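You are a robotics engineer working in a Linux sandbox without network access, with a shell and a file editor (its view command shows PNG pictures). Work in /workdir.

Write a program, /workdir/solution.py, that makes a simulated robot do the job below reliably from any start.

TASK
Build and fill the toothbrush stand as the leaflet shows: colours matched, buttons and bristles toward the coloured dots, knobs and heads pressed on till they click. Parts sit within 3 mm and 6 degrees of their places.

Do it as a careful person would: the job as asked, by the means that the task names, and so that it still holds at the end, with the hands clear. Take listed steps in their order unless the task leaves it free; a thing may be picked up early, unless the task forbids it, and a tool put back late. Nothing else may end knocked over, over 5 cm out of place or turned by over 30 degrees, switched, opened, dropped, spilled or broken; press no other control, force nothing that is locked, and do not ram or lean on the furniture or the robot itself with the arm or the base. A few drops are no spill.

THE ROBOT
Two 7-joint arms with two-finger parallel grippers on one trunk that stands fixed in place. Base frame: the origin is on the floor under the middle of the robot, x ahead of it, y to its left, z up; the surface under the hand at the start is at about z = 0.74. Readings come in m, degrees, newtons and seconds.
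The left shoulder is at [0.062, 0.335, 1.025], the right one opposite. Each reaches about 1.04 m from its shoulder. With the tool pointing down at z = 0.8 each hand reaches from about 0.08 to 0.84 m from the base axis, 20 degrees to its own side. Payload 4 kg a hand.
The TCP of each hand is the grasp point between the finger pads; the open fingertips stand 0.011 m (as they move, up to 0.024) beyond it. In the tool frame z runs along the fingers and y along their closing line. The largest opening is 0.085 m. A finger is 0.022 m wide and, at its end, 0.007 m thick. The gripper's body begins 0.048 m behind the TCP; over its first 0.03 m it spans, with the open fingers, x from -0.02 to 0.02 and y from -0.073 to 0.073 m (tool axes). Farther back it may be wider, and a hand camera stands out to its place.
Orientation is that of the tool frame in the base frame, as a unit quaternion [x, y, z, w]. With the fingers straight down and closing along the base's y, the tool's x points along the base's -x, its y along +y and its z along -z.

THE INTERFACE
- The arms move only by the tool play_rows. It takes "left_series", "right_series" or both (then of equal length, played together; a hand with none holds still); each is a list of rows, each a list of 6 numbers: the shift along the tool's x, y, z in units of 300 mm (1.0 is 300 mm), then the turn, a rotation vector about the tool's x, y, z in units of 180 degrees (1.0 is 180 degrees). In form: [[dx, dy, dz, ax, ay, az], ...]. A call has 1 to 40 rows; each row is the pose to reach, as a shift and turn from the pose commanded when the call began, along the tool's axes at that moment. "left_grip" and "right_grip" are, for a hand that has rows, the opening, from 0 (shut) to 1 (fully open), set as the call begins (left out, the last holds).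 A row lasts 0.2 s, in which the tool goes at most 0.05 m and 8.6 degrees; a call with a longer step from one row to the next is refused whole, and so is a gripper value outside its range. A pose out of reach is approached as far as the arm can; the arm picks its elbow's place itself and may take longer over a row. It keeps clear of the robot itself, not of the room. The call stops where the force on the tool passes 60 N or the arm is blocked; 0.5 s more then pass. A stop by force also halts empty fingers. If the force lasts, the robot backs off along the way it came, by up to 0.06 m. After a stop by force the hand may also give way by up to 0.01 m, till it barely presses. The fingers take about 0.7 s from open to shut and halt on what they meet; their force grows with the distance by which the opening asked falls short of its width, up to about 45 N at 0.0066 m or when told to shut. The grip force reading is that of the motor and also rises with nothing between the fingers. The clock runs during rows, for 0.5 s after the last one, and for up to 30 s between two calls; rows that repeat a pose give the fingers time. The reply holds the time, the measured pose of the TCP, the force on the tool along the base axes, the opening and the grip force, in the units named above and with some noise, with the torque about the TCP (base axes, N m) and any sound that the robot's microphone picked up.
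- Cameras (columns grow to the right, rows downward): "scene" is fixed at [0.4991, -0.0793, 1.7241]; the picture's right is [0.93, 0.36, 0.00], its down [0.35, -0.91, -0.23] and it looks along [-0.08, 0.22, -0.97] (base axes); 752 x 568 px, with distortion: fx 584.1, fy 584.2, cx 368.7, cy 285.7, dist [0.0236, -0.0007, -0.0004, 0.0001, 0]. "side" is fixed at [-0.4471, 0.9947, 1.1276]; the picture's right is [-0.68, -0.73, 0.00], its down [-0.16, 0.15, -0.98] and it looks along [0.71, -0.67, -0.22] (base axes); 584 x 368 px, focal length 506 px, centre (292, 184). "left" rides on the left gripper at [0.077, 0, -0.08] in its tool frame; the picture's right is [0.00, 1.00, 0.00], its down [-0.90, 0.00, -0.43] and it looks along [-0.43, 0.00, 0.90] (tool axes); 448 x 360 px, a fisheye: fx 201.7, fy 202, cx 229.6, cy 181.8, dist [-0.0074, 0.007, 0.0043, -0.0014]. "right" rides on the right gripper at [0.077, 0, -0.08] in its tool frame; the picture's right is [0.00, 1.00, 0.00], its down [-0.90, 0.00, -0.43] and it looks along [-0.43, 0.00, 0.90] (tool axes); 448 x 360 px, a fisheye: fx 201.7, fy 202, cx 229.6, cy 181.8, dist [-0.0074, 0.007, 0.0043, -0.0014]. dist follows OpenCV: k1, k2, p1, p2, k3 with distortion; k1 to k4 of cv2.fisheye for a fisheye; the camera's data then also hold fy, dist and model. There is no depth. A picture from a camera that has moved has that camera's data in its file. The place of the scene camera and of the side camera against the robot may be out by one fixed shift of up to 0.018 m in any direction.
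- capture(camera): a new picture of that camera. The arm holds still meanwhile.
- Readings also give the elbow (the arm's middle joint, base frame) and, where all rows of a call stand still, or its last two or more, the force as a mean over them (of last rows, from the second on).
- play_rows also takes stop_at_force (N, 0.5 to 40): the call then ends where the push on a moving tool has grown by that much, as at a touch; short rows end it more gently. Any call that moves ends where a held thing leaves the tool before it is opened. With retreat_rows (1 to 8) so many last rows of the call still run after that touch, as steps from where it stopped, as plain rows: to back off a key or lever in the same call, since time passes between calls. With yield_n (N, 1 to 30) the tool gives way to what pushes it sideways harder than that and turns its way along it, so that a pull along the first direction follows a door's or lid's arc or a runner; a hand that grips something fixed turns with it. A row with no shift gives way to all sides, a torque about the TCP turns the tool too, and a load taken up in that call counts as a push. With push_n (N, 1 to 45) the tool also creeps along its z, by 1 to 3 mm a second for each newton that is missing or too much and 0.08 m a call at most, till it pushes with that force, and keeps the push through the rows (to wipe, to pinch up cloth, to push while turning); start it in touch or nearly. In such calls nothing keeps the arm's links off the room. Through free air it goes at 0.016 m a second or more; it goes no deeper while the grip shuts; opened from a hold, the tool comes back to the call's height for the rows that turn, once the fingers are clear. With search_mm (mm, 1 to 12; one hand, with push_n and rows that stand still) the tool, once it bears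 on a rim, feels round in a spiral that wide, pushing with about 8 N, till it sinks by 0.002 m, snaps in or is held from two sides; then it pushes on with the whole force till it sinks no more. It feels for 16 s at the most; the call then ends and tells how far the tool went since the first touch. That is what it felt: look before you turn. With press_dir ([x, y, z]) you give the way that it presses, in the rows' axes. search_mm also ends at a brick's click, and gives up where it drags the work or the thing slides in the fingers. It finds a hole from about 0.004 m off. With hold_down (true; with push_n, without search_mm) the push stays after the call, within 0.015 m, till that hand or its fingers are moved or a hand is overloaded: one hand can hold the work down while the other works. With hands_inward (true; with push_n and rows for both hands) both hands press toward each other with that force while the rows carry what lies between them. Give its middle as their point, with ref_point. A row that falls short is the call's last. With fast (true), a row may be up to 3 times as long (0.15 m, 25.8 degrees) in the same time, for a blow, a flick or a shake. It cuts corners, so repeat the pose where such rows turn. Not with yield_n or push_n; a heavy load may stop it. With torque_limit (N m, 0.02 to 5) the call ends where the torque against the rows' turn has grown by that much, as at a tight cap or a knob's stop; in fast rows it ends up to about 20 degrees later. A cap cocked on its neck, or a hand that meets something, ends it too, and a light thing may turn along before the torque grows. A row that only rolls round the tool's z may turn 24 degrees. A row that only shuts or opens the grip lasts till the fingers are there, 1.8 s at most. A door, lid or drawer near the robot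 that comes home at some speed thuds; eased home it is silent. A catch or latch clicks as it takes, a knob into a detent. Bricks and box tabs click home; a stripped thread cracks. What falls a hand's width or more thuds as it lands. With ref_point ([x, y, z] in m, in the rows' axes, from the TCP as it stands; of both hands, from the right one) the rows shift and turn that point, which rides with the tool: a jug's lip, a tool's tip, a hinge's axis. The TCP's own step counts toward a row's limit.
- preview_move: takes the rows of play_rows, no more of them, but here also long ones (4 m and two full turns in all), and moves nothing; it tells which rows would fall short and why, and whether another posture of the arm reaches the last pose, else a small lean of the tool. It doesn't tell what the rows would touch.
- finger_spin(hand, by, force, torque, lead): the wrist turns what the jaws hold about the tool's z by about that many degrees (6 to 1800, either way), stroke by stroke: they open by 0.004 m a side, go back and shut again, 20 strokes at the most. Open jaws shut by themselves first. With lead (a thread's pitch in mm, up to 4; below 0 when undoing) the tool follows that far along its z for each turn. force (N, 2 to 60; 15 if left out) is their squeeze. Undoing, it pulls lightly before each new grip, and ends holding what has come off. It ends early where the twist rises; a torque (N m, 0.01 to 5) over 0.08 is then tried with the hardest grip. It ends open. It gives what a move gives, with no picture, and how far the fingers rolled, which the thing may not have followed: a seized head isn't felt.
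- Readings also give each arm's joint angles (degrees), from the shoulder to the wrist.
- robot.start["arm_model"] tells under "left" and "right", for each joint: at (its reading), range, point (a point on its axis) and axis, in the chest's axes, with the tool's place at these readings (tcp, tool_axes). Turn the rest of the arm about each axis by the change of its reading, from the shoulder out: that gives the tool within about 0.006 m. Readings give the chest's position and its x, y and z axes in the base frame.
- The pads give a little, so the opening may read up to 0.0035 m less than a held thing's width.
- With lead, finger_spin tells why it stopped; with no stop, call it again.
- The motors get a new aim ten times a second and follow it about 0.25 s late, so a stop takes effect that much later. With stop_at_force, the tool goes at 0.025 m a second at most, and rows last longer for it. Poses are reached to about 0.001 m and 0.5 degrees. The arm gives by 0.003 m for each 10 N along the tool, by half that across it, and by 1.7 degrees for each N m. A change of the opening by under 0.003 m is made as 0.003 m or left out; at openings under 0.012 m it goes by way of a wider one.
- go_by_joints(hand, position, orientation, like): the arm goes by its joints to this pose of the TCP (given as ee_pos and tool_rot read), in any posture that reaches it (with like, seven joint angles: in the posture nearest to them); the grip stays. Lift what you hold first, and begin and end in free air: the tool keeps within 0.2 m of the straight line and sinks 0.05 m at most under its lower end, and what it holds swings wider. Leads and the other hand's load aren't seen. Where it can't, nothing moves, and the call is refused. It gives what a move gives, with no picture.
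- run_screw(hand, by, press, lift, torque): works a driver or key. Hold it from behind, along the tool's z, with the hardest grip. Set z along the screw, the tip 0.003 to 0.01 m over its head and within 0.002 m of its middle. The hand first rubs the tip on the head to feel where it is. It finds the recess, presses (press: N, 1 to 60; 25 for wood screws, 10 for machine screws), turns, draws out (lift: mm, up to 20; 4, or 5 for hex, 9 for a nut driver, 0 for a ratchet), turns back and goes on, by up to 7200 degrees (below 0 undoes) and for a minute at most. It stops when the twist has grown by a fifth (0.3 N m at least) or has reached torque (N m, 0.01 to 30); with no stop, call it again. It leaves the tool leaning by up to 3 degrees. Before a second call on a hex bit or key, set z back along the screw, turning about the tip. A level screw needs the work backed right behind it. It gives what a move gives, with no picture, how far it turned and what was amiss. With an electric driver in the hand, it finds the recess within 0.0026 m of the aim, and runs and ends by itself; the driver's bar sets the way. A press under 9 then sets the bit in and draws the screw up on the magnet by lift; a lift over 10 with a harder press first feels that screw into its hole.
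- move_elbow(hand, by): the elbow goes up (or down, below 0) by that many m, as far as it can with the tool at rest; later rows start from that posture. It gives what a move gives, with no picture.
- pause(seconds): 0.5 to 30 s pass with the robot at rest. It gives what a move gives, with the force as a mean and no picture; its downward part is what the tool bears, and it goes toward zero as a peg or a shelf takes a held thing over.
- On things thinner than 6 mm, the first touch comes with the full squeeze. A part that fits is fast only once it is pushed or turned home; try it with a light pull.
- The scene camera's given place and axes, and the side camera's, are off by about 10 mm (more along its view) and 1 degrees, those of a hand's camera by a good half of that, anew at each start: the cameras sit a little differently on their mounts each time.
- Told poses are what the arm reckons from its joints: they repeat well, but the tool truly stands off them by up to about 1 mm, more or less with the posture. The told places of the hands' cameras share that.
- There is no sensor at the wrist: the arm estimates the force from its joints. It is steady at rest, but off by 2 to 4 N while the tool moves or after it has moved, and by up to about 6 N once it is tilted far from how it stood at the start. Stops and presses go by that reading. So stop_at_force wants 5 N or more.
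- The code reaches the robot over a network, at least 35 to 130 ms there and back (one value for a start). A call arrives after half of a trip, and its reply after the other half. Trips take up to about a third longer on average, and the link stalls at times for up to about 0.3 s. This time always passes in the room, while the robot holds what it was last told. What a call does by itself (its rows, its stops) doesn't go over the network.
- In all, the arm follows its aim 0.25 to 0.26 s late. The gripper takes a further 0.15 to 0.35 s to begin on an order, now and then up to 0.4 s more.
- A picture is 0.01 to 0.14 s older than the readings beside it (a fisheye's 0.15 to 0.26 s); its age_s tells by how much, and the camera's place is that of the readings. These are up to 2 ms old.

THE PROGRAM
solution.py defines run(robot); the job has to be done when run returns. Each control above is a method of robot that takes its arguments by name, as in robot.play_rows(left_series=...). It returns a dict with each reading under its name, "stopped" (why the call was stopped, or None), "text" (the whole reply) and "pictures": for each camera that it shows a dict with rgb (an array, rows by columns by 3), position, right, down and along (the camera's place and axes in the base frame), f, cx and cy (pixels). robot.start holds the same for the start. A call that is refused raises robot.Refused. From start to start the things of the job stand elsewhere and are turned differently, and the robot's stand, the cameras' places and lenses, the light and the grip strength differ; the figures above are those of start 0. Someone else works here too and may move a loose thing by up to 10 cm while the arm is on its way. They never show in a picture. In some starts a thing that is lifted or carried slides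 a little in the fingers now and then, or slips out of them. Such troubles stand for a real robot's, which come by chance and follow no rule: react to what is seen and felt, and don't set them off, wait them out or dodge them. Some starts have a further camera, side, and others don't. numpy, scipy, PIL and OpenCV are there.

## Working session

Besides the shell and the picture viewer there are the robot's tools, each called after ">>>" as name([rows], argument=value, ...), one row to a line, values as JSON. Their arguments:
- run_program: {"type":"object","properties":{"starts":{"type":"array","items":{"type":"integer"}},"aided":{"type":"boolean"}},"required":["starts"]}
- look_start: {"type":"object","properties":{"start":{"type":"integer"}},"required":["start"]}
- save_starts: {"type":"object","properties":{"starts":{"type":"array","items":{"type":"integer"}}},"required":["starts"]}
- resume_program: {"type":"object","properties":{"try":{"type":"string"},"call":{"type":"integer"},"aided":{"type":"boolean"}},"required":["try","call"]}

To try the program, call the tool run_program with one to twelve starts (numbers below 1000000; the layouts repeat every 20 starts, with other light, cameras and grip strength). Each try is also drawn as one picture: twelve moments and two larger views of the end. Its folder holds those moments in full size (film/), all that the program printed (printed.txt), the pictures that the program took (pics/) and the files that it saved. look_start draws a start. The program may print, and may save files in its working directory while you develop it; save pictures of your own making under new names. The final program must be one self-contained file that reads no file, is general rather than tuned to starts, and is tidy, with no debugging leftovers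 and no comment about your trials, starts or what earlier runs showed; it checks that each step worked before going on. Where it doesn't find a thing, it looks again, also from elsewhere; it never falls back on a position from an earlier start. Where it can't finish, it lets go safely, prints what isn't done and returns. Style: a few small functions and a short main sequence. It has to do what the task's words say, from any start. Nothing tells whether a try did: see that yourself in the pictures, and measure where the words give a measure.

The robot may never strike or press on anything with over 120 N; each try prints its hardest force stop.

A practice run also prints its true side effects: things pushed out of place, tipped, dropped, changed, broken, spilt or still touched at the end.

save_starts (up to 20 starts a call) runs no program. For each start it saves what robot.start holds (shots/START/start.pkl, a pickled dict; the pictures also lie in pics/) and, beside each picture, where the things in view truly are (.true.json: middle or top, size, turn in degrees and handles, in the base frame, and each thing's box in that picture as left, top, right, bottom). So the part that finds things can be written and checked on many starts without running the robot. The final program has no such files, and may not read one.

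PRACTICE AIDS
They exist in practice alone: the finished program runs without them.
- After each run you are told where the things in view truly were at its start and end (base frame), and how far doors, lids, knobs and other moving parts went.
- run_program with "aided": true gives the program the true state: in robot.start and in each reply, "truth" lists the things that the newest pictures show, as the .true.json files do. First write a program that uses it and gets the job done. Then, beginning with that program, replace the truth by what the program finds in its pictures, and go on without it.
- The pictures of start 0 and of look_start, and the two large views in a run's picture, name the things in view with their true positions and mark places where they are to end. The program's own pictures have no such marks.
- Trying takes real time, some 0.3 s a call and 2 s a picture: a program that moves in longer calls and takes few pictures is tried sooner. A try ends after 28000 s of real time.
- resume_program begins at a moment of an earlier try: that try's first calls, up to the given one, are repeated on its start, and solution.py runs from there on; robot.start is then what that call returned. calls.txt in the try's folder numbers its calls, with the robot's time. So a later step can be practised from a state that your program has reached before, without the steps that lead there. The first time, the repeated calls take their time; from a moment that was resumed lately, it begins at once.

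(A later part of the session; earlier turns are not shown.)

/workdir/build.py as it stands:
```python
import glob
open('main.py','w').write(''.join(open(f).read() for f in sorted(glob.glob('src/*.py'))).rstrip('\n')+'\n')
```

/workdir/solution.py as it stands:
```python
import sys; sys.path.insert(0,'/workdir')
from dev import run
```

```bash
cd /workdir && cat src/f_bench.py
```

```text
# ------------------------------------------------------------------ the bench

# Places to look from: the first on the table, the others from the base and toward the arm's own side.
FIRST_LOOKS = ((0.45, 0.05), (0.4, 0.15), (0.55, -0.05), (0.56, 0.22))
CLOSE_LOOKS = ((0.01, 0, 0.96, 0, -5), (0.05, -0.06, 0.875, 0, -10), (0.04, 0.06, 0.875, 15, 0),
               (0.03, 0.05, 0.875, 70, 0), (-0.01, 0.03, 0.875, 130, 0), (0.02, 0, 0.875, 10, -25),
               (0, 0, 1.06, 0, -10))
WIDE_LOOKS = ((0.1, 0.1, 1.08, 0, -10), (-0.05, 0.2, 1.08, 0, 0), (-0.05, 0.38, 1.08, 0, 0), (0.11, 0.35, 1.08, 0, -5))
OTHER_LOOKS = ((-0.1, 0.03, 1.06, 90), (-0.08, 0.3, 1.06, 120), (0.1, 0.48, 1.06, 90), (0.12, 0.2, 1.08, 70))
SEARCH_ORDER = ("handle", "head", "rail", "post", "cup", "beaker", "timer", "tube", "knob")

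WORK_AREA, SAFE_AREA = (0.29, 0.62), (0.215, 0.52)  # half the depth and width: to search in, and to put things in
SIGHT = np.linspace([0.077, 0, -0.08], [0.02, 0, -0.007], 10)  # from the camera toward the pads

Plan = namedtuple("Plan", "arm yaw lean grip turn cost")


class Bench:
    """What is known of the things on the table, and the arms that work there."""

    def __init__(self, robot):
        self.arms = [Arm(robot, side) for side in ("left", "right")]
        copies = {"cup": COLOURS, "handle": COLOURS, "head": COLOURS, "post": [None] * 2, "knob": [None] * 2}
        self.parts = [Part(name, colour) for name in KINDS for colour in copies.get(name, [None])]
        self.active, self.base, self.stations = self.arms[0], None, None
        self.leaflet, self.racks = [], []

    def named(self, *names):
        return [part for part in self.parts if part.name in names]

    def table(self):
        return self.base[2, 3] - BASE_HEIGHT

    def middle(self):
        return spot_of(self.base) + [0.06, 0, 0]

    def outside(self, spots):
        """How far these spots are from the area that keeps clear of the table's edges."""
        return norm(np.maximum(abs(spots - self.middle())[..., :2] - SAFE_AREA, 0), axis=-1)

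    def call(self, arm):
        """Make room for this arm, or straighten its posture where its elbow has swung aside."""
        if self.active is not arm or abs(arm.reading("joint angles")[2]) > 45:
            self.active.park()
        self.active = arm

    def tops(self, but=None, racks=True):
        """Points on all that stands on the table."""
        parts = [part.bulk() for part in self.parts if part is not but and part.pose is not None]
        return np.vstack([apply(self.base, BASE_TOP), *self.leaflet, *parts, *self.racks * racks])

    def hover(self, arm, hand, least=TABLE):
        """Stand safely above a pose."""
        tops, aim = self.tops(), arm.aim_for(hand)
        aim[2] = max(headroom(aim[None], tops, 0.03)[0], least)
        arm.travel(hand_pose(arm.within_reach(aim)), tops)

    def tour(self, arm, looks):
        self.call(arm)
        arm.rise(HIGH)
        arm.grip(0.085)
        x, y, _ = spot_of(self.base)
        return [arm.look_from(x + dx, y + arm.sign * dy, *rest) for dx, dy, *rest in looks]

    def find_base(self, arm):
        """Find the base by its dots; returns its rough pose."""
        self.call(arm)
        arm.rise(HIGH)
        for x, y in FIRST_LOOKS:
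            base = base_in(arm.look_from(x, arm.sign * y, 1.08, 0, -5), [x, arm.sign * y])
            if base is not None:
                return base
        raise Trouble("the base is not found")

    def measure_base(self, arm):
        """Measure the base from close by, and with it this arm's camera."""
        for again in range(3):
            if again or self.base is None:
                self.base = self.find_base(arm)
            views = self.tour(arm, CLOSE_LOOKS)
            measured = calibrate(views, self.base)
            if measured is not None:
                arm.mount, self.base = measured
                for each in self.arms:
                    each.border = each.sign * self.base[1, 3] + WORK_AREA[1]
                self.stations = read_stations(views, self.base)
                return
        raise Trouble("the base does not match its pictures")

    def follow_base(self, view, held=(), guess=None):
        """Measure anew where the stand is; returns whether the picture shows it there."""
        placed = [part for part in self.parts if part.placed]
        bodies = [*held, *(part.bulk() for part in placed)]
        marks = BASE_MARKS[view.shows(view.project(posed(BASE_MARKS, self.base)[0]), bodies) > 0]
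        for rail in (part for part in placed if part.name == "rail"):
            points, tangents = posed(rail.body(None), inv(self.base) @ rail.pose)
            marks = np.vstack([marks, np.hstack([points / MM, tangents])])
        base, support = fit_pose([view], lambda eye: marks, self.base if guess is None else guess,
                                 (1.5, 1.5, 0.1, 0.02, 0.02, 0.3), reaches=(4, 2, 1.5))
        if support > 0.45:
            for part in placed:
                part.pose = base @ inv(self.base) @ part.pose
            self.base = base
        return support > 0.45

    def free_spots(self, part, middle, half, racks=False):
        """Where the part may be on the free table round a spot; in its rack too, unless racks count as in the way."""
        spots = grid([*middle[:2], self.table() + part.kind.rest * MM * (not racks)], half, 0.004)
        spots = spots[(abs(spots - self.middle())[:, :2] < WORK_AREA).all(1)]
        room = cKDTree(self.tops(part, racks)[:, :2]).query(spots[:, :2])[0]
        return spots[room > np.clip(0.7 * part.kind.steps[0][0], 8, 14) * MM]

    def search(self, part, views, middle, half):
        """Look round a spot for a lost part. It may stand, lie or lean on the table or on wood, but not be in them."""
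        def nearby(*groups):
            spots = np.vstack([group + shift for group in groups for shift in grid([0, 0, 0], 0.0025, 0.005)])
            return spots[(abs(spots[:, :2] - middle[:2]) < half).all(1)]

        def sunk(pose):
            core = apply(pose, np.outer(np.linspace(0.15, 0.85, 6), part.length * MM * UP))
            x, y, z = (wood[:, None] - core).T
            in_wood = (np.hypot(x, y) < 0.004) & (z > 0.002) & (z < 0.04)
            return tilt_of(pose) < 180 and (core[:, 2].min() < TABLE or in_wood.any())

        others = [other for other in self.parts if other is not part and other.pose is not None]
        misleading = [other.bulk() for other in others if other.length > 30 or other.colour == (part.colour or "")]
        for view in views:
            view.free = view.free_of(misleading)
        rails = [other.bulk() for other in others if other.name == "rail"]
        wood = nearby(apply(self.base, BASE_TOP), *self.racks, *rails)
        seats = nearby(*(spot_of(self.goal(other)) for other in self.parts))
        stands = np.vstack([self.free_spots(part, middle, half), wood, seats])
        rests = np.vstack([self.free_spots(part, middle, half, True), wood]) + 0.004 * UP
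        down = [choice for choice in fallen(views, part, fallen_guesses(views, part, rests)) if not sunk(choice[1])]
        return likeliest([*standing(views, part, stands, rise=4), *down])

    def look_round(self, part, spot):
        """Look for a lost part from three sides of a spot, and then from closer by."""
        views = []
        for height, away, half, yaws in ((HIGH, 0.11, 0.2, (70, 180, 290)), (TABLE + 0.2, 0.05, 0.11, (260, 150, 50))):
            arm = max(self.arms, key=lambda arm: arm.sign * spot[1] + 0.2 * (arm is self.active))
            self.call(arm)
            arm.rise(HIGH)
            arm.grip(0.085)
            for yaw in bearing(spot - arm.shoulder) + arm.sign * np.array(yaws):
                x, y, _ = apply(upright(spot, yaw), np.array([-away, 0, 0]))
                self.hover(arm, hand_pose([x, y, 0, yaw, 0, 0]), height)
                views.append(arm.look())
            part.pose = self.search(part, views, spot, half)
            spot = spot if part.pose is None else spot_of(part.pivot(part.pose))
        self.call(arm)

    def seek(self, part):
        """Look over the whole table for a lost part, and then closely at what may be it."""
        for looks in (WIDE_LOOKS, OTHER_LOOKS):
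            for arm in sorted(self.arms, key=lambda arm: arm is not self.active):
                guess = self.search(part, self.tour(arm, looks), self.middle(), WORK_AREA)
                if guess is not None:
                    self.look_round(part, spot_of(part.pivot(guess)))
                if part.pose is not None:
                    return
        raise Lost("it is not found")

    def survey(self):
        """Find the base, the leaflet and the parts, and give each part its site."""
        for arm in self.arms:
            arm.park()
        views = []
        for arm in self.arms:
            self.measure_base(arm)
            views += self.tour(arm, WIDE_LOOKS)
        leaflet = find_leaflet(views, self.base)
        if leaflet is not None:
            sheet = [on_leaflet(share, y) for share in np.linspace(0, 1, 21) for y in range(-210, 211, 12)]
            self.leaflet = [apply(leaflet, np.array(sheet) * MM)]
        for part in sorted(self.parts, key=lambda part: SEARCH_ORDER.index(part.name)):
            part.pose = likeliest(choice for tile in grid(self.middle(), np.subtract(WORK_AREA, 0.1), 0.2)
                                  for choice in standing(views, part, self.free_spots(part, tile, 0.104)))
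        for part in self.parts:
            part.site = (BACK_X, self.stations.get(part.colour, 0))
            if part.name in FRONT_POCKETS:
                part.site = (FRONT_X, FRONT_POCKETS[part.name][0])
        for name in ("post", "knob"):
            pair = sorted(self.named(name), key=lambda part: 0 if part.pose is None else -part.pose[1, 3])
            for part, y in zip(pair, POST_SITES):
                part.site = (BACK_X, y)
        for part in sorted(self.parts, key=lambda part: part.pose is None):
            if part.pose is None:
                with suppress(Lost):
                    self.seek(part)
            if part.kind.rack and part.pose is not None and not tilt_of(part.pose):
                top = spot_of(part.pose) + (part.kind.rack - part.kind.rest) * MM * UP
                self.racks.append(grid(top, (0.02, 0.024), 0.01))

    def goal(self, part):
        return self.base @ upright(np.array([*part.site, part.kind.seat]) * MM)

    def hands(self, part, pose, fallen):
        """For each grip that can be had, the hand's pose; it points down, its fingertips clear of what is below."""
        half, tops, hands = part.opening / MM / 2 + 4, self.tops(part), {}
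        lowest = np.array([(101, 0, -78), *itertools.product((-11, 0, 11), (-half, half), [23])]) * MM
        for grip in part.grips(fallen):
            hand = pose @ part.grip(*grip)
            if hand[2, 2] < -0.63 and abs(hand[2, 1]) < (0.3 if lies(pose) else 0.45):
                points = apply(hand, lowest)
                under = norm(points[:, None, :2] - tops[:, :2], axis=2) < (0.009 if tilt_of(pose) else 0)
                lift = max(0, *(np.where(under, tops[:, 2], self.table()).max(1) + 0.002 - points[:, 2]))
                tips = points[1:, 2].reshape(3, 2).min(0).mean() + lift
                if lift < 0.003 or tilt_of(pose) and tips < apply(pose, grip[2] * MM * UP)[2] + 0.002:
                    hands[grip] = raised(hand, lift)
        return hands

    def strains(self, part, pose, hands, opening, watch=False):
        """For each arm and each of these hands, how awkward it is to be at the part and, if asked, to watch it."""
        tops, ground, middle = self.tops(part), pose[2, 3] * (not tilt_of(pose)), apply(pose, part.kind.pinch * MM * UP)
        height = headroom(middle[None], tops, (part.kind.pinch + part.kind.depth) * MM if opening else 0.03)[0]
        away = norm(tops[:, :2] - middle[:2], axis=1)
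        near = tops[(away > 0.008) & (away < 0.17 + np.maximum(tops[:, 2] - middle[2], 0))]
        columns = np.vstack([near - drop * UP for drop in np.arange(0, 0.25, 0.012)])
        columns = columns[columns[:, 2] > max(ground + 0.012 if ground > TABLE + 0.006 else TABLE, middle[2] - 0.04)]
        screen = cKDTree(columns)
        return {(arm, *angles): arm.strain(hand, opening, columns, height)
                + 2 * (watch and screen.query(apply(hand, SIGHT))[0].min() < 0.012)
                for arm in self.arms for angles, hand in hands.items()}

    def plan(self, part, source, spare=None):
        """The easiest way for one hand to take the part to its place, or to a spare one; or None."""
        def cost(arm, yaw, lean, height, end):
            odd = abs(height - part.length / 2) / 60 if fallen else (lean / 22) ** 2 + 6 * (yaw not in part.kind.grips)
            tried = sum(1 / (1 + abs(wrap(yaw - old.yaw)) / 40 + abs(lean - old.lean) / 12)
                        for old in part.tried if old.arm is arm)
            return (picks[arm, yaw, lean, height] + puts[arm, end, lean, height] + odd + tried
                    + abs(wrap(end - yaw)) / 900 + 0.2 * (arm is not self.active))

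        fallen, goal = tilt_of(source) > 0, self.goal(part) if spare is None else spare
        if fallen and spare is None:
            return None
        hands, ends = self.hands(part, source, fallen), self.hands(part, goal, fallen)
        picks = self.strains(part, source, hands, part.opening, watch=True)
        puts = self.strains(part, goal, ends, part.opening)
        ways = [(arm, yaw, lean, height, end) for (arm, yaw, lean, height), pick in picks.items() if pick < np.inf
                for end, *same in ends if same == [lean, height] and puts[arm, end, lean, height] < np.inf
                and (fallen or (end - yaw) % part.kind.period == 0)]
        if not ways:
            return None
        arm, yaw, lean, height, end = best = min(ways, key=lambda way: cost(*way))
        return Plan(arm, yaw, lean, inv(source) @ hands[yaw, lean, height], end - yaw, cost(*best))

    def spare_place(self, part):
        """A free place on the table from which the part gets on, more upright if it has fallen; or None."""
        def onward(spot, place):
            if others.query(part.bulk(place)[:, :2])[0].min() < 0.035 or norm(spot - part.bulk().mean(0)) < 0.06:
                return np.inf
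            if fallen == 180:
                return 0
            plan = self.plan(part, place, upright(spot) if tilt_of(place) else None)
            return np.inf if plan is None else plan.cost * (tilt_of(place) > 0)

        spots = grid([max(0.44, self.base[0, 3] - 0.03), 0, self.table()], (0.12, 0.44), 0.04)
        spots = spots[self.outside(spots) == 0]
        others, fallen = cKDTree(self.tops(part)[:, :2]), tilt_of(part.pose)
        spots = spots[peaks(spots, others.query(spots[:, :2])[0], 8, 0.1)]
        for tilt in {0: [0], 90: [0, 90], 180: [90, 180]}[fallen]:
            places = [(spot, upright(spot) @ part.stance(tilt, heading * np.sign(spot[1])))
                      for heading in ((230, 50, 270, 90, 180, 0) if tilt == 90 else [0]) for spot in spots]
            for cost, place in sorted(((onward(*way), way[1]) for way in places), key=lambda choice: choice[0]):
                if cost < np.inf and self.plan(part, part.pose, place):
                    return place
        return None

    def free_pushes(self, part):
        """The pushes that bring the part farther from all else and no nearer to the table's edges, the best first."""
        def gaps(push):
            return others.query((part.bulk() + push)[:, :2])[0]

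        def safe(push):
            return self.outside(part.bulk().mean(0) + push) <= self.outside(part.bulk().mean(0))

        def free(push):
            return all((gaps(share * push) < 0.006).sum() <= (gaps(0) < 0.006).sum() + 2
                       for share in np.linspace(0, 1, 8))

        others, long = cKDTree(self.tops(part)[:, :2]), tilt_of(part.pose) == 90 or part.name == "rail"
        ways = [(part.pivot(part.pose) @ upright(yaw=yaw))[:3, 0] for yaw in range(0, 360, 90 if long else 30)]
        pushes = [length * way for way in ways for length in (0.03, 0.06, 0.1, 0.15)]
        pushes = [push for push in pushes if gaps(push).min() > gaps(0).min() + 0.005 and safe(push) and free(push)]
        return sorted(pushes, key=lambda push: 0.1 * norm(push) - min(gaps(push).min(), 0.06))

    def ways_out(self, part):
        """Arms, poses of the hand and pushes by which shut fingertips bring the part into the open."""
        tops, bulk, used = self.tops(part), part.bulk(), []
        for push, aside, gap in itertools.product(self.free_pushes(part)[:8], (0, 0.007, -0.007), (0.016, 0.008)):
            tip = bulk.mean(0) - unit(push) * (np.ptp(bulk @ unit(push)) / 2 + gap) + aside * np.cross(unit(push), UP)
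            if any(norm(tip[:2] - old) < 0.005 for old in used):
                continue
            track = cKDTree(np.linspace(tip, tip + push)[:, :2])
            tip[2] = tops[track.query(tops[:, :2])[0] < 0.013, 2].max(initial=TABLE) + 0.003
            hands = {(yaw, lean): hand_pose([*tip + 2e-4 * abs(lean) * UP, yaw, lean, 0]) @ upright(-0.024 * UP)
                     for yaw in ANY[::2] for lean in LEANS[1::2] if tip[2] < bulk[:, 2].max() - 0.003}
            starts = self.strains(part, part.pose, hands, 0)
            pushed = {key: upright(push) @ hand for key, hand in hands.items()}
            ends = self.strains(part, upright(push) @ part.pose, pushed, 0)
            costs = {key: starts[key] + ends[key] + (key[2] / 22) ** 2 for key in starts}
            if min(costs.values(), default=np.inf) < np.inf:
                arm, yaw, lean = min(costs, key=costs.get)
                used.append(tip[:2])
                yield arm, hands[yaw, lean], push
```

```bash
cd /workdir && python build.py && cp main.py solution.py && cp main.py main_054.py && python -m pyflakes solution.py 2>&1 | head; grep -n "open(\|truth\|import os\|pickle" solution.py; md5sum solution.py
```

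```text
python3.13: No module named pyflakes
bea3fd0413c3fff0b8b0ad114f4bd862  solution.py
```

>>> run_program(starts=[183,184,185,186,187,188,189,190,191,192])

```text
start 183: the program ran to its end; ended at 929 s after 624 calls; force stops 0; side effects: none; picture: runs/054_start183/film.png
truly, at the start (base frame, m): square post middle [0.405, -0.159, 0.796], turned -90.0 degrees; square post middle [0.405, -0.221, 0.796], turned -90.0 degrees; brush rail middle [0.287, 0.044, 0.745], turned -89.0 degrees; blue drip cup middle [0.296, 0.443, 0.751], turned 79.0 degrees; blue toothbrush handle middle [0.5, 0.313, 0.824], turned -78.0 degrees; green drip cup middle [0.546, 0.133, 0.751], turned 154.0 degrees; green toothbrush handle middle [0.5, 0.429, 0.824], turned -115.0 degrees; red drip cup middle [0.404, 0.357, 0.751], turned 127.0 degrees; red toothbrush handle middle [0.5, 0.255, 0.824], turned -60.0 degrees; purple drip cup middle [0.581, 0.377, 0.751], turned 58.0 degrees; purple toothbrush handle middle [0.5, 0.371, 0.824], turned -98.0 degrees; rinsing beaker middle [0.246, 0.249, 0.776], turned -166.0 degrees; mint toothpaste middle [0.594, -0.308, 0.795], turned 125.0 degrees; sand timer middle [0.642, -0.198, 0.78], turned -15.0 degrees; post knob middle [0.418, -0.36, 0.75], turned 111.0 degrees; post knob middle [0.351, -0.285, 0.75], turned -131.0 degrees
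truly, at the end (base frame, m): square post middle [0.454, 0.178, 0.8], turned -90.0 degrees; square post middle [0.454, -0.078, 0.8], turned 90.0 degrees; brush rail middle [0.454, 0.051, 0.835], turned -90.0 degrees; blue drip cup middle [0.454, 0.129, 0.759], turned -11.0 degrees; blue toothbrush handle middle [0.455, 0.129, 0.831], turned -92.0 degrees; green drip cup middle [0.454, 0.076, 0.759], turned 155.0 degrees; green toothbrush handle middle [0.453, 0.076, 0.831], turned -89.0 degrees; red drip cup middle [0.454, 0.024, 0.759], turned 128.0 degrees; red toothbrush handle middle [0.454, 0.024, 0.831], turned -90.0 degrees; purple drip cup middle [0.454, -0.028, 0.759], turned -1.0 degrees; purple toothbrush handle middle [0.454, -0.027, 0.831], turned -90.0 degrees; rinsing beaker middle [0.388, 0.135, 0.784], turned 44.0 degrees; mint toothpaste middle [0.387, 0.05, 0.803], turned -88.0 degrees; sand timer middle [0.387, -0.029, 0.788], turned 44.0 degrees; post knob middle [0.454, -0.078, 0.851], turned 111.0 degrees; post knob middle [0.454, 0.178, 0.851], turned 152.0 degrees

start 184: the program ran to its end; ended at 2216 s after 1267 calls; force stops 0; side effects: none; picture: runs/054_start184/film.png
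truly, at the start (base frame, m): square post middle [0.405, -0.209, 0.796], turned -90.0 degrees; square post middle [0.405, -0.271, 0.796], turned -90.0 degrees; brush rail middle [0.275, -0.075, 0.745], turned 84.0 degrees; blue drip cup middle [0.58, 0.267, 0.751], turned -39.0 degrees; blue toothbrush handle middle [0.5, 0.263, 0.824], turned -78.0 degrees; green drip cup middle [0.408, 0.319, 0.751], turned 22.0 degrees; green toothbrush handle middle [0.5, 0.379, 0.824], turned -115.0 degrees; red drip cup middle [0.269, 0.382, 0.751], turned 128.0 degrees; red toothbrush handle middle [0.5, 0.205, 0.824], turned -60.0 degrees; purple drip cup middle [0.326, 0.281, 0.751], turned -142.0 degrees; purple toothbrush handle middle [0.5, 0.321, 0.824], turned -98.0 degrees; rinsing beaker middle [0.698, 0.284, 0.776], turned -103.0 degrees; mint toothpaste middle [0.393, -0.356, 0.795], turned -32.0 degrees; sand timer middle [0.261, -0.308, 0.78], turned -116.0 degrees; post knob middle [0.541, -0.139, 0.75], turned 144.0 degrees; post knob middle [0.581, -0.353, 0.75], turned -134.0 degrees
truly, at the end (base frame, m): square post middle [0.454, 0.128, 0.8], turned 180.0 degrees; square post middle [0.453, -0.128, 0.8], turned 90.0 degrees; brush rail middle [0.454, 0.0, 0.835], turned 90.0 degrees; blue drip cup middle [0.453, 0.078, 0.759], turned -114.0 degrees; blue toothbrush handle middle [0.454, 0.079, 0.831], turned -90.0 degrees; green drip cup middle [0.454, 0.026, 0.759], turned 37.0 degrees; green toothbrush handle middle [0.454, 0.026, 0.831], turned -90.0 degrees; red drip cup middle [0.454, -0.026, 0.759], turned 128.0 degrees; red toothbrush handle middle [0.454, -0.027, 0.831], turned -91.0 degrees; purple drip cup middle [0.454, -0.077, 0.759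], turned 173.0 degrees; purple toothbrush handle middle [0.454, -0.077, 0.831], turned -90.0 degrees; rinsing beaker middle [0.387, 0.085, 0.784], turned -119.0 degrees; mint toothpaste middle [0.387, 0.001, 0.803], turned -90.0 degrees; sand timer middle [0.386, -0.08, 0.788], turned 81.0 degrees; post knob middle [0.454, 0.128, 0.851], turned 69.0 degrees; post knob middle [0.453, -0.128, 0.851], turned -133.0 degrees
tube: it slipped out of the fingers
tube: it slipped out of the fingers
tube: the fingers missed it
tube: the fingers missed it
timer: something is in the fingers' way
timer: something is in the fingers' way

start 185: the program ran to its end; ended at 1057 s after 638 calls; force stops 0; side effects: none; picture: runs/054_start185/film.png
truly, at the start (base frame, m): square post middle [0.405, -0.259, 0.796], turned -90.0 degrees; square post middle [0.405, -0.321, 0.796], turned -90.0 degrees; brush rail middle [0.292, -0.009, 0.745], turned -84.0 degrees; blue drip cup middle [0.262, 0.18, 0.751], turned -125.0 degrees; blue toothbrush handle middle [0.5, 0.213, 0.824], turned -78.0 degrees; green drip cup middle [0.593, 0.265, 0.751], turned -147.0 degrees; green toothbrush handle middle [0.5, 0.329, 0.824], turned -115.0 degrees; red drip cup middle [0.33, 0.256, 0.751], turned 80.0 degrees; red toothbrush handle middle [0.5, 0.155, 0.824], turned -60.0 degrees; purple drip cup middle [0.53, 0.423, 0.751], turned -177.0 degrees; purple toothbrush handle middle [0.5, 0.271, 0.824], turned -98.0 degrees; rinsing beaker middle [0.366, 0.372, 0.776], turned -70.0 degrees; mint toothpaste middle [0.601, -0.426, 0.795], turned -60.0 degrees; sand timer middle [0.338, -0.361, 0.78], turned -82.0 degrees; post knob middle [0.56, -0.251, 0.75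], turned -64.0 degrees; post knob middle [0.26, -0.278, 0.75], turned -74.0 degrees
truly, at the end (base frame, m): square post middle [0.454, 0.078, 0.8], turned 90.0 degrees; square post middle [0.454, -0.178, 0.8], turned -90.0 degrees; brush rail middle [0.454, -0.05, 0.835], turned -90.0 degrees; blue drip cup middle [0.454, 0.028, 0.759], turned -125.0 degrees; blue toothbrush handle middle [0.455, 0.029, 0.831], turned -91.0 degrees; green drip cup middle [0.454, -0.025, 0.759], turned -161.0 degrees; green toothbrush handle middle [0.454, -0.025, 0.831], turned -88.0 degrees; red drip cup middle [0.454, -0.075, 0.759], turned 80.0 degrees; red toothbrush handle middle [0.454, -0.075, 0.831], turned -89.0 degrees; purple drip cup middle [0.454, -0.128, 0.759], turned -177.0 degrees; purple toothbrush handle middle [0.454, -0.128, 0.831], turned -90.0 degrees; rinsing beaker middle [0.388, 0.035, 0.784], turned 64.0 degrees; mint toothpaste middle [0.387, -0.049, 0.803], turned -91.0 degrees; sand timer middle [0.387, -0.129, 0.788], turned 143.0 degrees; post knob middle [0.454, 0.078, 0.851], turned -64.0 degrees; post knob middle [0.454, -0.178, 0.851], turned -78.0 degrees

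start 186: the program ran to its end; ended at 1017 s after 650 calls; force stops 0; side effects: none; picture: runs/054_start186/film.png
truly, at the start (base frame, m): square post middle [0.405, -0.209, 0.796], turned -90.0 degrees; square post middle [0.405, -0.271, 0.796], turned -90.0 degrees; brush rail middle [0.261, 0.068, 0.745], turned -97.0 degrees; blue drip cup middle [0.273, 0.437, 0.751], turned 162.0 degrees; blue toothbrush handle middle [0.5, 0.263, 0.824], turned -78.0 degrees; green drip cup middle [0.642, 0.367, 0.751], turned -62.0 degrees; green toothbrush handle middle [0.5, 0.379, 0.824], turned -115.0 degrees; red drip cup middle [0.567, 0.102, 0.751], turned -148.0 degrees; red toothbrush handle middle [0.5, 0.205, 0.824], turned -60.0 degrees; purple drip cup middle [0.569, 0.222, 0.751], turned -54.0 degrees; purple toothbrush handle middle [0.5, 0.321, 0.824], turned -98.0 degrees; rinsing beaker middle [0.346, 0.346, 0.776], turned -77.0 degrees; mint toothpaste middle [0.26, -0.44, 0.795], turned -45.0 degrees; sand timer middle [0.284, -0.26, 0.78], turned -96.0 degrees; post knob middle [0.35, -0.293, 0.75], turned 108.0 degrees; post knob middle [0.581, -0.281, 0.75], turned -140.0 degrees
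truly, at the end (base frame, m): square post middle [0.453, 0.128, 0.8], turned 180.0 degrees; square post middle [0.453, -0.128, 0.8], turned 179.0 degrees; brush rail middle [0.454, 0.0, 0.835], turned -90.0 degrees; blue drip cup middle [0.453, 0.078, 0.759], turned 176.0 degrees; blue toothbrush handle middle [0.454, 0.078, 0.831], turned -92.0 degrees; green drip cup middle [0.454, 0.025, 0.759], turned -62.0 degrees; green toothbrush handle middle [0.453, 0.025, 0.831], turned -91.0 degrees; red drip cup middle [0.453, -0.027, 0.759], turned -103.0 degrees; red toothbrush handle middle [0.453, -0.027, 0.831], turned -90.0 degrees; purple drip cup middle [0.454, -0.079, 0.759], turned 6.0 degrees; purple toothbrush handle middle [0.454, -0.079, 0.831], turned -90.0 degrees; rinsing beaker middle [0.387, 0.085, 0.784], turned 58.0 degrees; mint toothpaste middle [0.386, 0.0, 0.803], turned -92.0 degrees; sand timer middle [0.386, -0.081, 0.788], turned 24.0 degrees; post knob middle [0.453, -0.128, 0.851], turned 111.0 degrees; post knob middle [0.453, 0.128, 0.851], turned -140.0 degrees
green cup: it is not between the fingers

start 187: the program ran to its end; ended at 1093 s after 658 calls; force stops 0; side effects: none; picture: runs/054_start187/film.png
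truly, at the start (base frame, m): square post middle [0.505, -0.109, 0.796], turned -90.0 degrees; square post middle [0.505, -0.171, 0.796], turned -90.0 degrees; brush rail middle [0.352, 0.088, 0.745], turned -85.0 degrees; blue drip cup middle [0.772, 0.398, 0.751], turned 141.0 degrees; blue toothbrush handle middle [0.6, 0.363, 0.824], turned -78.0 degrees; green drip cup middle [0.513, 0.517, 0.751], turned 34.0 degrees; green toothbrush handle middle [0.6, 0.479, 0.824], turned -115.0 degrees; red drip cup middle [0.533, 0.421, 0.751], turned -6.0 degrees; red toothbrush handle middle [0.6, 0.305, 0.824], turned -60.0 degrees; purple drip cup middle [0.458, 0.339, 0.751], turned 91.0 degrees; purple toothbrush handle middle [0.6, 0.421, 0.824], turned -98.0 degrees; rinsing beaker middle [0.407, 0.466, 0.776], turned -144.0 degrees; mint toothpaste middle [0.423, -0.238, 0.795], turned 39.0 degrees; sand timer middle [0.427, -0.162, 0.78], turned 62.0 degrees; post knob middle [0.34, -0.134, 0.75], turned 23.0 degrees; post knob middle [0.425, -0.097, 0.75], turned 89.0 degrees
truly, at the end (base frame, m): square post middle [0.554, 0.228, 0.8], turned -180.0 degrees; square post middle [0.554, -0.028, 0.8], turned 90.0 degrees; brush rail middle [0.555, 0.1, 0.835], turned -90.0 degrees; blue drip cup middle [0.554, 0.179, 0.759], turned 66.0 degrees; blue toothbrush handle middle [0.555, 0.178, 0.831], turned -91.0 degrees; green drip cup middle [0.554, 0.126, 0.759], turned 3.0 degrees; green toothbrush handle middle [0.554, 0.126, 0.831], turned -88.0 degrees; red drip cup middle [0.554, 0.074, 0.759], turned 9.0 degrees; red toothbrush handle middle [0.555, 0.074, 0.831], turned -90.0 degrees; purple drip cup middle [0.554, 0.023, 0.759], turned 90.0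 degrees; purple toothbrush handle middle [0.555, 0.023, 0.831], turned -90.0 degrees; rinsing beaker middle [0.487, 0.185, 0.784], turned -55.0 degrees; mint toothpaste middle [0.486, 0.101, 0.803], turned -89.0 degrees; sand timer middle [0.488, 0.02, 0.788], turned 136.0 degrees; post knob middle [0.554, -0.028, 0.851], turned 23.0 degrees; post knob middle [0.554, 0.228, 0.851], turned 89.0 degrees

start 188: the program ran to its end; ended at 1039 s after 647 calls; force stops 0; side effects: none; picture: runs/054_start188/film.png
truly, at the start (base frame, m): square post middle [0.405, -0.209, 0.796], turned -90.0 degrees; square post middle [0.405, -0.271, 0.796], turned -90.0 degrees; brush rail middle [0.234, -0.106, 0.745], turned 94.0 degrees; blue drip cup middle [0.387, 0.353, 0.751], turned 21.0 degrees; blue toothbrush handle middle [0.5, 0.263, 0.824], turned -78.0 degrees; green drip cup middle [0.313, 0.269, 0.751], turned 137.0 degrees; green toothbrush handle middle [0.5, 0.379, 0.824], turned -115.0 degrees; red drip cup middle [0.236, 0.302, 0.751], turned -128.0 degrees; red toothbrush handle middle [0.5, 0.205, 0.824], turned -60.0 degrees; purple drip cup middle [0.429, 0.438, 0.751], turned 135.0 degrees; purple toothbrush handle middle [0.5, 0.321, 0.824], turned -98.0 degrees; rinsing beaker middle [0.277, 0.177, 0.776], turned 154.0 degrees; mint toothpaste middle [0.31, -0.176, 0.795], turned -106.0 degrees; sand timer middle [0.493, -0.415, 0.78], turned -7.0 degrees; post knob middle [0.663, -0.267, 0.75], turned 35.0 degrees; post knob middle [0.339, -0.349, 0.75], turned 94.0 degrees
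truly, at the end (base frame, m): square post middle [0.454, 0.128, 0.8], turned 180.0 degrees; square post middle [0.453, -0.128, 0.8], turned 180.0 degrees; brush rail middle [0.454, 0.0, 0.835], turned 90.0 degrees; blue drip cup middle [0.453, 0.077, 0.759], turned -22.0 degrees; blue toothbrush handle middle [0.453, 0.077, 0.831], turned -92.0 degrees; green drip cup middle [0.454, 0.025, 0.759], turned -163.0 degrees; green toothbrush handle middle [0.454, 0.025, 0.831], turned -90.0 degrees; red drip cup middle [0.453, -0.026, 0.759], turned -129.0 degrees; red toothbrush handle middle [0.453, -0.026, 0.831], turned -91.0 degrees; purple drip cup middle [0.453, -0.078, 0.759], turned 105.0 degrees; purple toothbrush handle middle [0.454, -0.077, 0.831], turned -90.0 degrees; rinsing beaker middle [0.387, 0.085, 0.784], turned 154.0 degrees; mint toothpaste middle [0.387, -0.001, 0.803], turned -90.0 degrees; sand timer middle [0.386, -0.08, 0.788], turned -82.0 degrees; post knob middle [0.454, 0.128, 0.851], turned 35.0 degrees; post knob middle [0.453, -0.128, 0.851], turned 96.0 degrees

start 189: the program ran to its end; ended at 1030 s after 654 calls; force stops 0; side effects: none; picture: runs/054_start189/film.png
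truly, at the start (base frame, m): square post middle [0.455, -0.209, 0.796], turned -90.0 degrees; square post middle [0.455, -0.271, 0.796], turned -90.0 degrees; brush rail middle [0.334, 0.055, 0.745], turned -95.0 degrees; blue drip cup middle [0.362, 0.317, 0.751], turned 98.0 degrees; blue toothbrush handle middle [0.55, 0.263, 0.824], turned -78.0 degrees; green drip cup middle [0.418, 0.232, 0.751], turned 14.0 degrees; green toothbrush handle middle [0.55, 0.379, 0.824], turned -115.0 degrees; red drip cup middle [0.471, 0.355, 0.751], turned 50.0 degrees; red toothbrush handle middle [0.55, 0.205, 0.824], turned -60.0 degrees; purple drip cup middle [0.707, 0.283, 0.751], turned 115.0 degrees; purple toothbrush handle middle [0.55, 0.321, 0.824], turned -98.0 degrees; rinsing beaker middle [0.603, 0.45, 0.776], turned 37.0 degrees; mint toothpaste middle [0.709, -0.302, 0.795], turned -109.0 degrees; sand timer middle [0.597, -0.096, 0.78], turned -60.0 degrees; post knob middle [0.398, -0.323, 0.75], turned -139.0 degrees; post knob middle [0.496, -0.18, 0.75], turned 26.0 degrees
truly, at the end (base frame, m): square post middle [0.503, 0.128, 0.8], turned 180.0 degrees; square post middle [0.504, -0.128, 0.8], turned -180.0 degrees; brush rail middle [0.504, 0.0, 0.835], turned -90.0 degrees; blue drip cup middle [0.504, 0.078, 0.759], turned 143.0 degrees; blue toothbrush handle middle [0.505, 0.078, 0.831], turned -90.0 degrees; green drip cup middle [0.503, 0.025, 0.759], turned 15.0 degrees; green toothbrush handle middle [0.503, 0.025, 0.831], turned -89.0 degrees; red drip cup middle [0.503, -0.027, 0.759], turned 54.0 degrees; red toothbrush handle middle [0.503, -0.027, 0.831], turned -90.0 degrees; purple drip cup middle [0.504, -0.079, 0.759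], turned 116.0 degrees; purple toothbrush handle middle [0.504, -0.079, 0.831], turned -92.0 degrees; rinsing beaker middle [0.437, 0.085, 0.784], turned 52.0 degrees; mint toothpaste middle [0.436, -0.001, 0.803], turned -90.0 degrees; sand timer middle [0.436, -0.079, 0.788], turned -90.0 degrees; post knob middle [0.504, -0.128, 0.851], turned -138.0 degrees; post knob middle [0.503, 0.128, 0.851], turned 42.0 degrees
red cup: it is not between the fingers

start 190: the program ran to its end; ended at 1006 s after 634 calls; force stops 0; side effects: none; picture: runs/054_start190/film.png
truly, at the start (base frame, m): square post middle [0.455, -0.209, 0.796], turned -90.0 degrees; square post middle [0.455, -0.271, 0.796], turned -90.0 degrees; brush rail middle [0.314, 0.093, 0.745], turned -92.0 degrees; blue drip cup middle [0.646, 0.345, 0.751], turned 151.0 degrees; blue toothbrush handle middle [0.55, 0.263, 0.824], turned -78.0 degrees; green drip cup middle [0.387, 0.206, 0.751], turned 157.0 degrees; green toothbrush handle middle [0.55, 0.379, 0.824], turned -115.0 degrees; red drip cup middle [0.62, 0.002, 0.751], turned 103.0 degrees; red toothbrush handle middle [0.55, 0.205, 0.824], turned -60.0 degrees; purple drip cup middle [0.582, -0.129, 0.751], turned 101.0 degrees; purple toothbrush handle middle [0.55, 0.321, 0.824], turned -98.0 degrees; rinsing beaker middle [0.303, 0.383, 0.776], turned -4.0 degrees; mint toothpaste middle [0.636, -0.233, 0.795], turned -39.0 degrees; sand timer middle [0.491, -0.466, 0.78], turned 11.0 degrees; post knob middle [0.366, -0.392, 0.75], turned -13.0 degrees; post knob middle [0.378, -0.309, 0.75], turned -11.0 degrees
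truly, at the end (base frame, m): square post middle [0.504, 0.128, 0.8], turned 180.0 degrees; square post middle [0.503, -0.128, 0.8], turned 180.0 degrees; brush rail middle [0.504, 0.0, 0.835], turned -90.0 degrees; blue drip cup middle [0.504, 0.078, 0.759], turned 151.0 degrees; blue toothbrush handle middle [0.505, 0.079, 0.831], turned -91.0 degrees; green drip cup middle [0.503, 0.026, 0.759], turned 112.0 degrees; green toothbrush handle middle [0.503, 0.025, 0.831], turned -89.0 degrees; red drip cup middle [0.503, -0.026, 0.759], turned 103.0 degrees; red toothbrush handle middle [0.503, -0.026, 0.831], turned -90.0 degrees; purple drip cup middle [0.502, -0.078, 0.759], turned 146.0 degrees; purple toothbrush handle middle [0.503, -0.078, 0.831], turned -92.0 degrees; rinsing beaker middle [0.437, 0.085, 0.784], turned 145.0 degrees; mint toothpaste middle [0.437, 0.0, 0.803], turned -92.0 degrees; sand timer middle [0.436, -0.079, 0.788], turned -50.0 degrees; post knob middle [0.503, -0.128, 0.851], turned -10.0 degrees; post knob middle [0.504, 0.128, 0.851], turned -86.0 degrees

start 191: the program ran to its end; ended at 953 s after 620 calls; force stops 0; side effects: none; picture: runs/054_start191/film.png
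truly, at the start (base frame, m): square post middle [0.455, -0.209, 0.796], turned -90.0 degrees; square post middle [0.455, -0.271, 0.796], turned -90.0 degrees; brush rail middle [0.344, -0.028, 0.745], turned -93.0 degrees; blue drip cup middle [0.325, 0.228, 0.751], turned 21.0 degrees; blue toothbrush handle middle [0.55, 0.263, 0.824], turned -78.0 degrees; green drip cup middle [0.46, 0.222, 0.751], turned 109.0 degrees; green toothbrush handle middle [0.55, 0.379, 0.824], turned -115.0 degrees; red drip cup middle [0.468, 0.369, 0.751], turned -88.0 degrees; red toothbrush handle middle [0.55, 0.205, 0.824], turned -60.0 degrees; purple drip cup middle [0.362, 0.373, 0.751], turned 89.0 degrees; purple toothbrush handle middle [0.55, 0.321, 0.824], turned -98.0 degrees; rinsing beaker middle [0.656, 0.325, 0.776], turned 149.0 degrees; mint toothpaste middle [0.345, -0.242, 0.795], turned -82.0 degrees; sand timer middle [0.639, -0.449, 0.78], turned 82.0 degrees; post knob middle [0.33, -0.348, 0.75], turned 7.0 degrees; post knob middle [0.621, -0.273, 0.75], turned 50.0 degrees
truly, at the end (base frame, m): square post middle [0.503, 0.128, 0.8], turned -180.0 degrees; square post middle [0.504, -0.128, 0.8], turned 0.0 degrees; brush rail middle [0.504, 0.0, 0.835], turned -90.0 degrees; blue drip cup middle [0.504, 0.077, 0.759], turned -23.0 degrees; blue toothbrush handle middle [0.504, 0.077, 0.831], turned -90.0 degrees; green drip cup middle [0.504, 0.026, 0.759], turned 139.0 degrees; green toothbrush handle middle [0.504, 0.025, 0.831], turned -90.0 degrees; red drip cup middle [0.504, -0.026, 0.759], turned -88.0 degrees; red toothbrush handle middle [0.504, -0.025, 0.831], turned -90.0 degrees; purple drip cup middle [0.503, -0.077, 0.759],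 turned 149.0 degrees; purple toothbrush handle middle [0.503, -0.077, 0.831], turned -90.0 degrees; rinsing beaker middle [0.437, 0.085, 0.784], turned 119.0 degrees; mint toothpaste middle [0.437, 0.0, 0.803], turned -89.0 degrees; sand timer middle [0.437, -0.08, 0.788], turned 128.0 degrees; post knob middle [0.504, -0.128, 0.851], turned 7.0 degrees; post knob middle [0.503, 0.128, 0.851], turned 51.0 degrees

start 192: the program ran to its end; ended at 976 s after 619 calls; force stops 0; side effects: none; picture: runs/054_start192/film.png
truly, at the start (base frame, m): square post middle [0.455, -0.209, 0.796], turned -90.0 degrees; square post middle [0.455, -0.271, 0.796], turned -90.0 degrees; brush rail middle [0.284, -0.04, 0.745], turned 95.0 degrees; blue drip cup middle [0.632, 0.13, 0.751], turned -101.0 degrees; blue toothbrush handle middle [0.55, 0.263, 0.824], turned -78.0 degrees; green drip cup middle [0.77, 0.36, 0.751], turned -162.0 degrees; green toothbrush handle middle [0.55, 0.379, 0.824], turned -115.0 degrees; red drip cup middle [0.344, 0.217, 0.751], turned 16.0 degrees; red toothbrush handle middle [0.55, 0.205, 0.824], turned -60.0 degrees; purple drip cup middle [0.604, 0.046, 0.751], turned 26.0 degrees; purple toothbrush handle middle [0.55, 0.321, 0.824], turned -98.0 degrees; rinsing beaker middle [0.467, 0.338, 0.776], turned 47.0 degrees; mint toothpaste middle [0.609, -0.209, 0.795], turned 93.0 degrees; sand timer middle [0.376, -0.184, 0.78], turned -2.0 degrees; post knob middle [0.415, -0.412, 0.75], turned 26.0 degrees; post knob middle [0.351, -0.259, 0.75], turned -16.0 degrees
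truly, at the end (base frame, m): square post middle [0.504, 0.128, 0.8], turned 180.0 degrees; square post middle [0.504, -0.128, 0.8], turned -90.0 degrees; brush rail middle [0.504, 0.0, 0.835], turned 90.0 degrees; blue drip cup middle [0.503, 0.078, 0.759], turned -101.0 degrees; blue toothbrush handle middle [0.504, 0.078, 0.831], turned -91.0 degrees; green drip cup middle [0.504, 0.025, 0.759], turned 123.0 degrees; green toothbrush handle middle [0.504, 0.025, 0.831], turned -90.0 degrees; red drip cup middle [0.503, -0.026, 0.759], turned 17.0 degrees; red toothbrush handle middle [0.504, -0.026, 0.831], turned -90.0 degrees; purple drip cup middle [0.504, -0.079, 0.759], turned 25.0 degrees; purple toothbrush handle middle [0.504, -0.079, 0.831], turned -91.0 degrees; rinsing beaker middle [0.437, 0.084, 0.784], turned 138.0 degrees; mint toothpaste middle [0.436, -0.001, 0.803], turned -90.0 degrees; sand timer middle [0.437, -0.08, 0.788], turned -1.0 degrees; post knob middle [0.504, -0.128, 0.851], turned 30.0 degrees; post knob middle [0.504, 0.128, 0.851], turned 120.0 degrees
```

```bash
cd /workdir && cat ends.py; python ends.py 054; ls runs/054_start184; head -5 runs/054_start184/calls.txt; for d in runs/054_*; do echo $d $(grep -ci "blocked" $d/calls.txt) $(grep -ci "thud" $d/calls.txt) $(grep -c "move_elbow" $d/calls.txt) $(grep -ci snap $d/calls.txt); done
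```

```text
import sys,glob,os,cv2,numpy as np
ims=[]
for r in sorted(glob.glob(f'runs/{sys.argv[1]}_start*')):
    im=cv2.imread(r+'/film.png')[600:,:]
    fs=sorted(glob.glob(r+'/pics/*_left.png')+glob.glob(r+'/pics/*_right.png'),key=lambda f:int(os.path.basename(f).split('_')[0]))
    im=cv2.imread(fs[-1]); cv2.putText(im,r[-8:],(5,20),0,.7,(0,255,255),2); ims.append(im)
while len(ims)%4: ims.append(0*ims[0])
cv2.imwrite('v/ends.png',np.vstack([np.hstack(ims[k:k+4]) for k in range(0,len(ims),4)]))
calls.txt
film
film.png
pics
printed.txt
solution.py
1 1.0 s play_rows
2 3.5 s go_by_joints
3 4.7 s play_rows
4 8.4 s go_by_joints
5 9.2 s play_rows
runs/054_start183 0 0 0 0
runs/054_start184 0 0 1 0
runs/054_start185 0 0 0 0
runs/054_start186 0 0 0 0
runs/054_start187 0 0 0 0
runs/054_start188 0 0 0 0
runs/054_start189 0 0 0 0
runs/054_start190 0 0 0 0
runs/054_start191 0 0 0 0
runs/054_start192 0 0 0 0
```

View /workdir/v/ends.png

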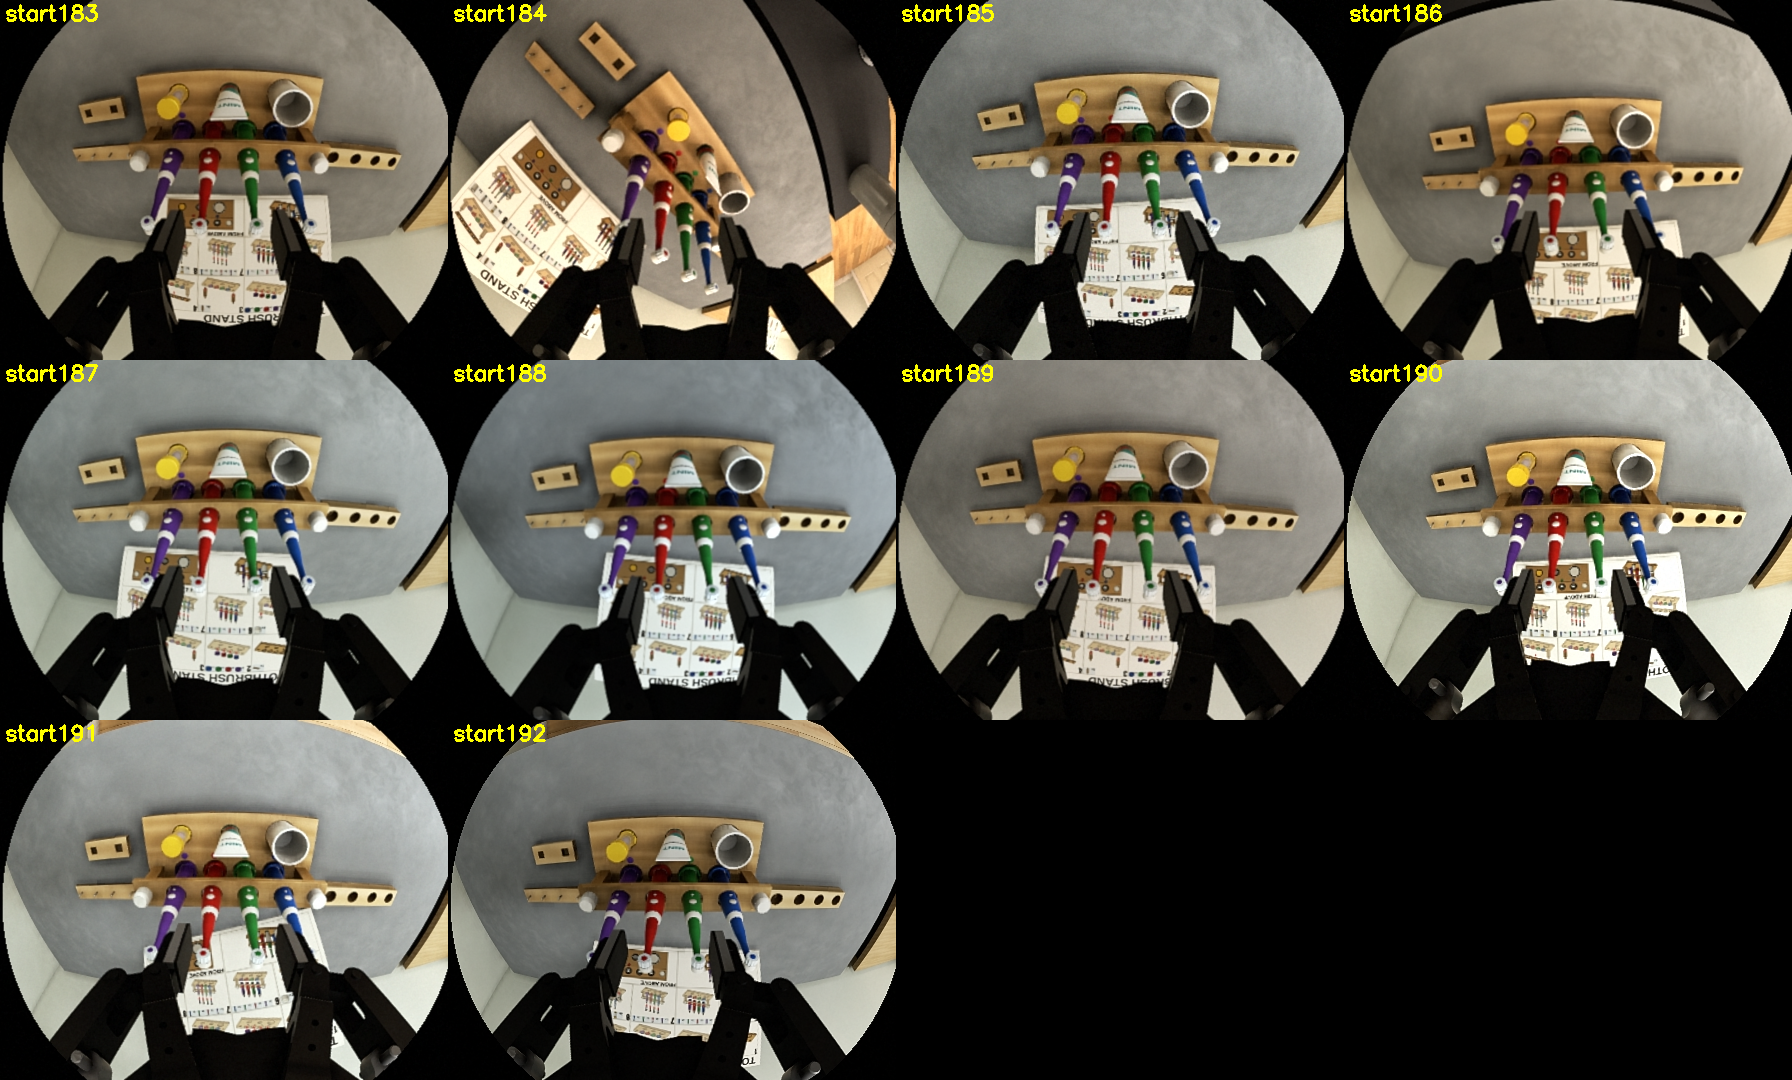

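```bash
cd /workdir && for d in runs/054_*; do echo "== $d"; cat $d/printed.txt; done; ls runs/054_start184/film; ls runs/054_start184/pics | tail -4
```

```text
== runs/054_start183
== runs/054_start184
tube: it slipped out of the fingers
tube: it slipped out of the fingers
tube: the fingers missed it
tube: the fingers missed it
timer: something is in the fingers' way
timer: something is in the fingers' way
== runs/054_start185
== runs/054_start186
green cup: it is not between the fingers
== runs/054_start187
== runs/054_start188
== runs/054_start189
red cup: it is not between the fingers
== runs/054_start190
== runs/054_start191
== runs/054_start192
00_0s.png
01_53s.png
02_100s.png
03_204s.png
04_317s.png
05_484s.png
06_781s.png
07_965s.png
08_1192s.png
09_1470s.png
10_1815s.png
11_2216s.png
990_right.json
990_right.png
996_right.json
996_right.png
```

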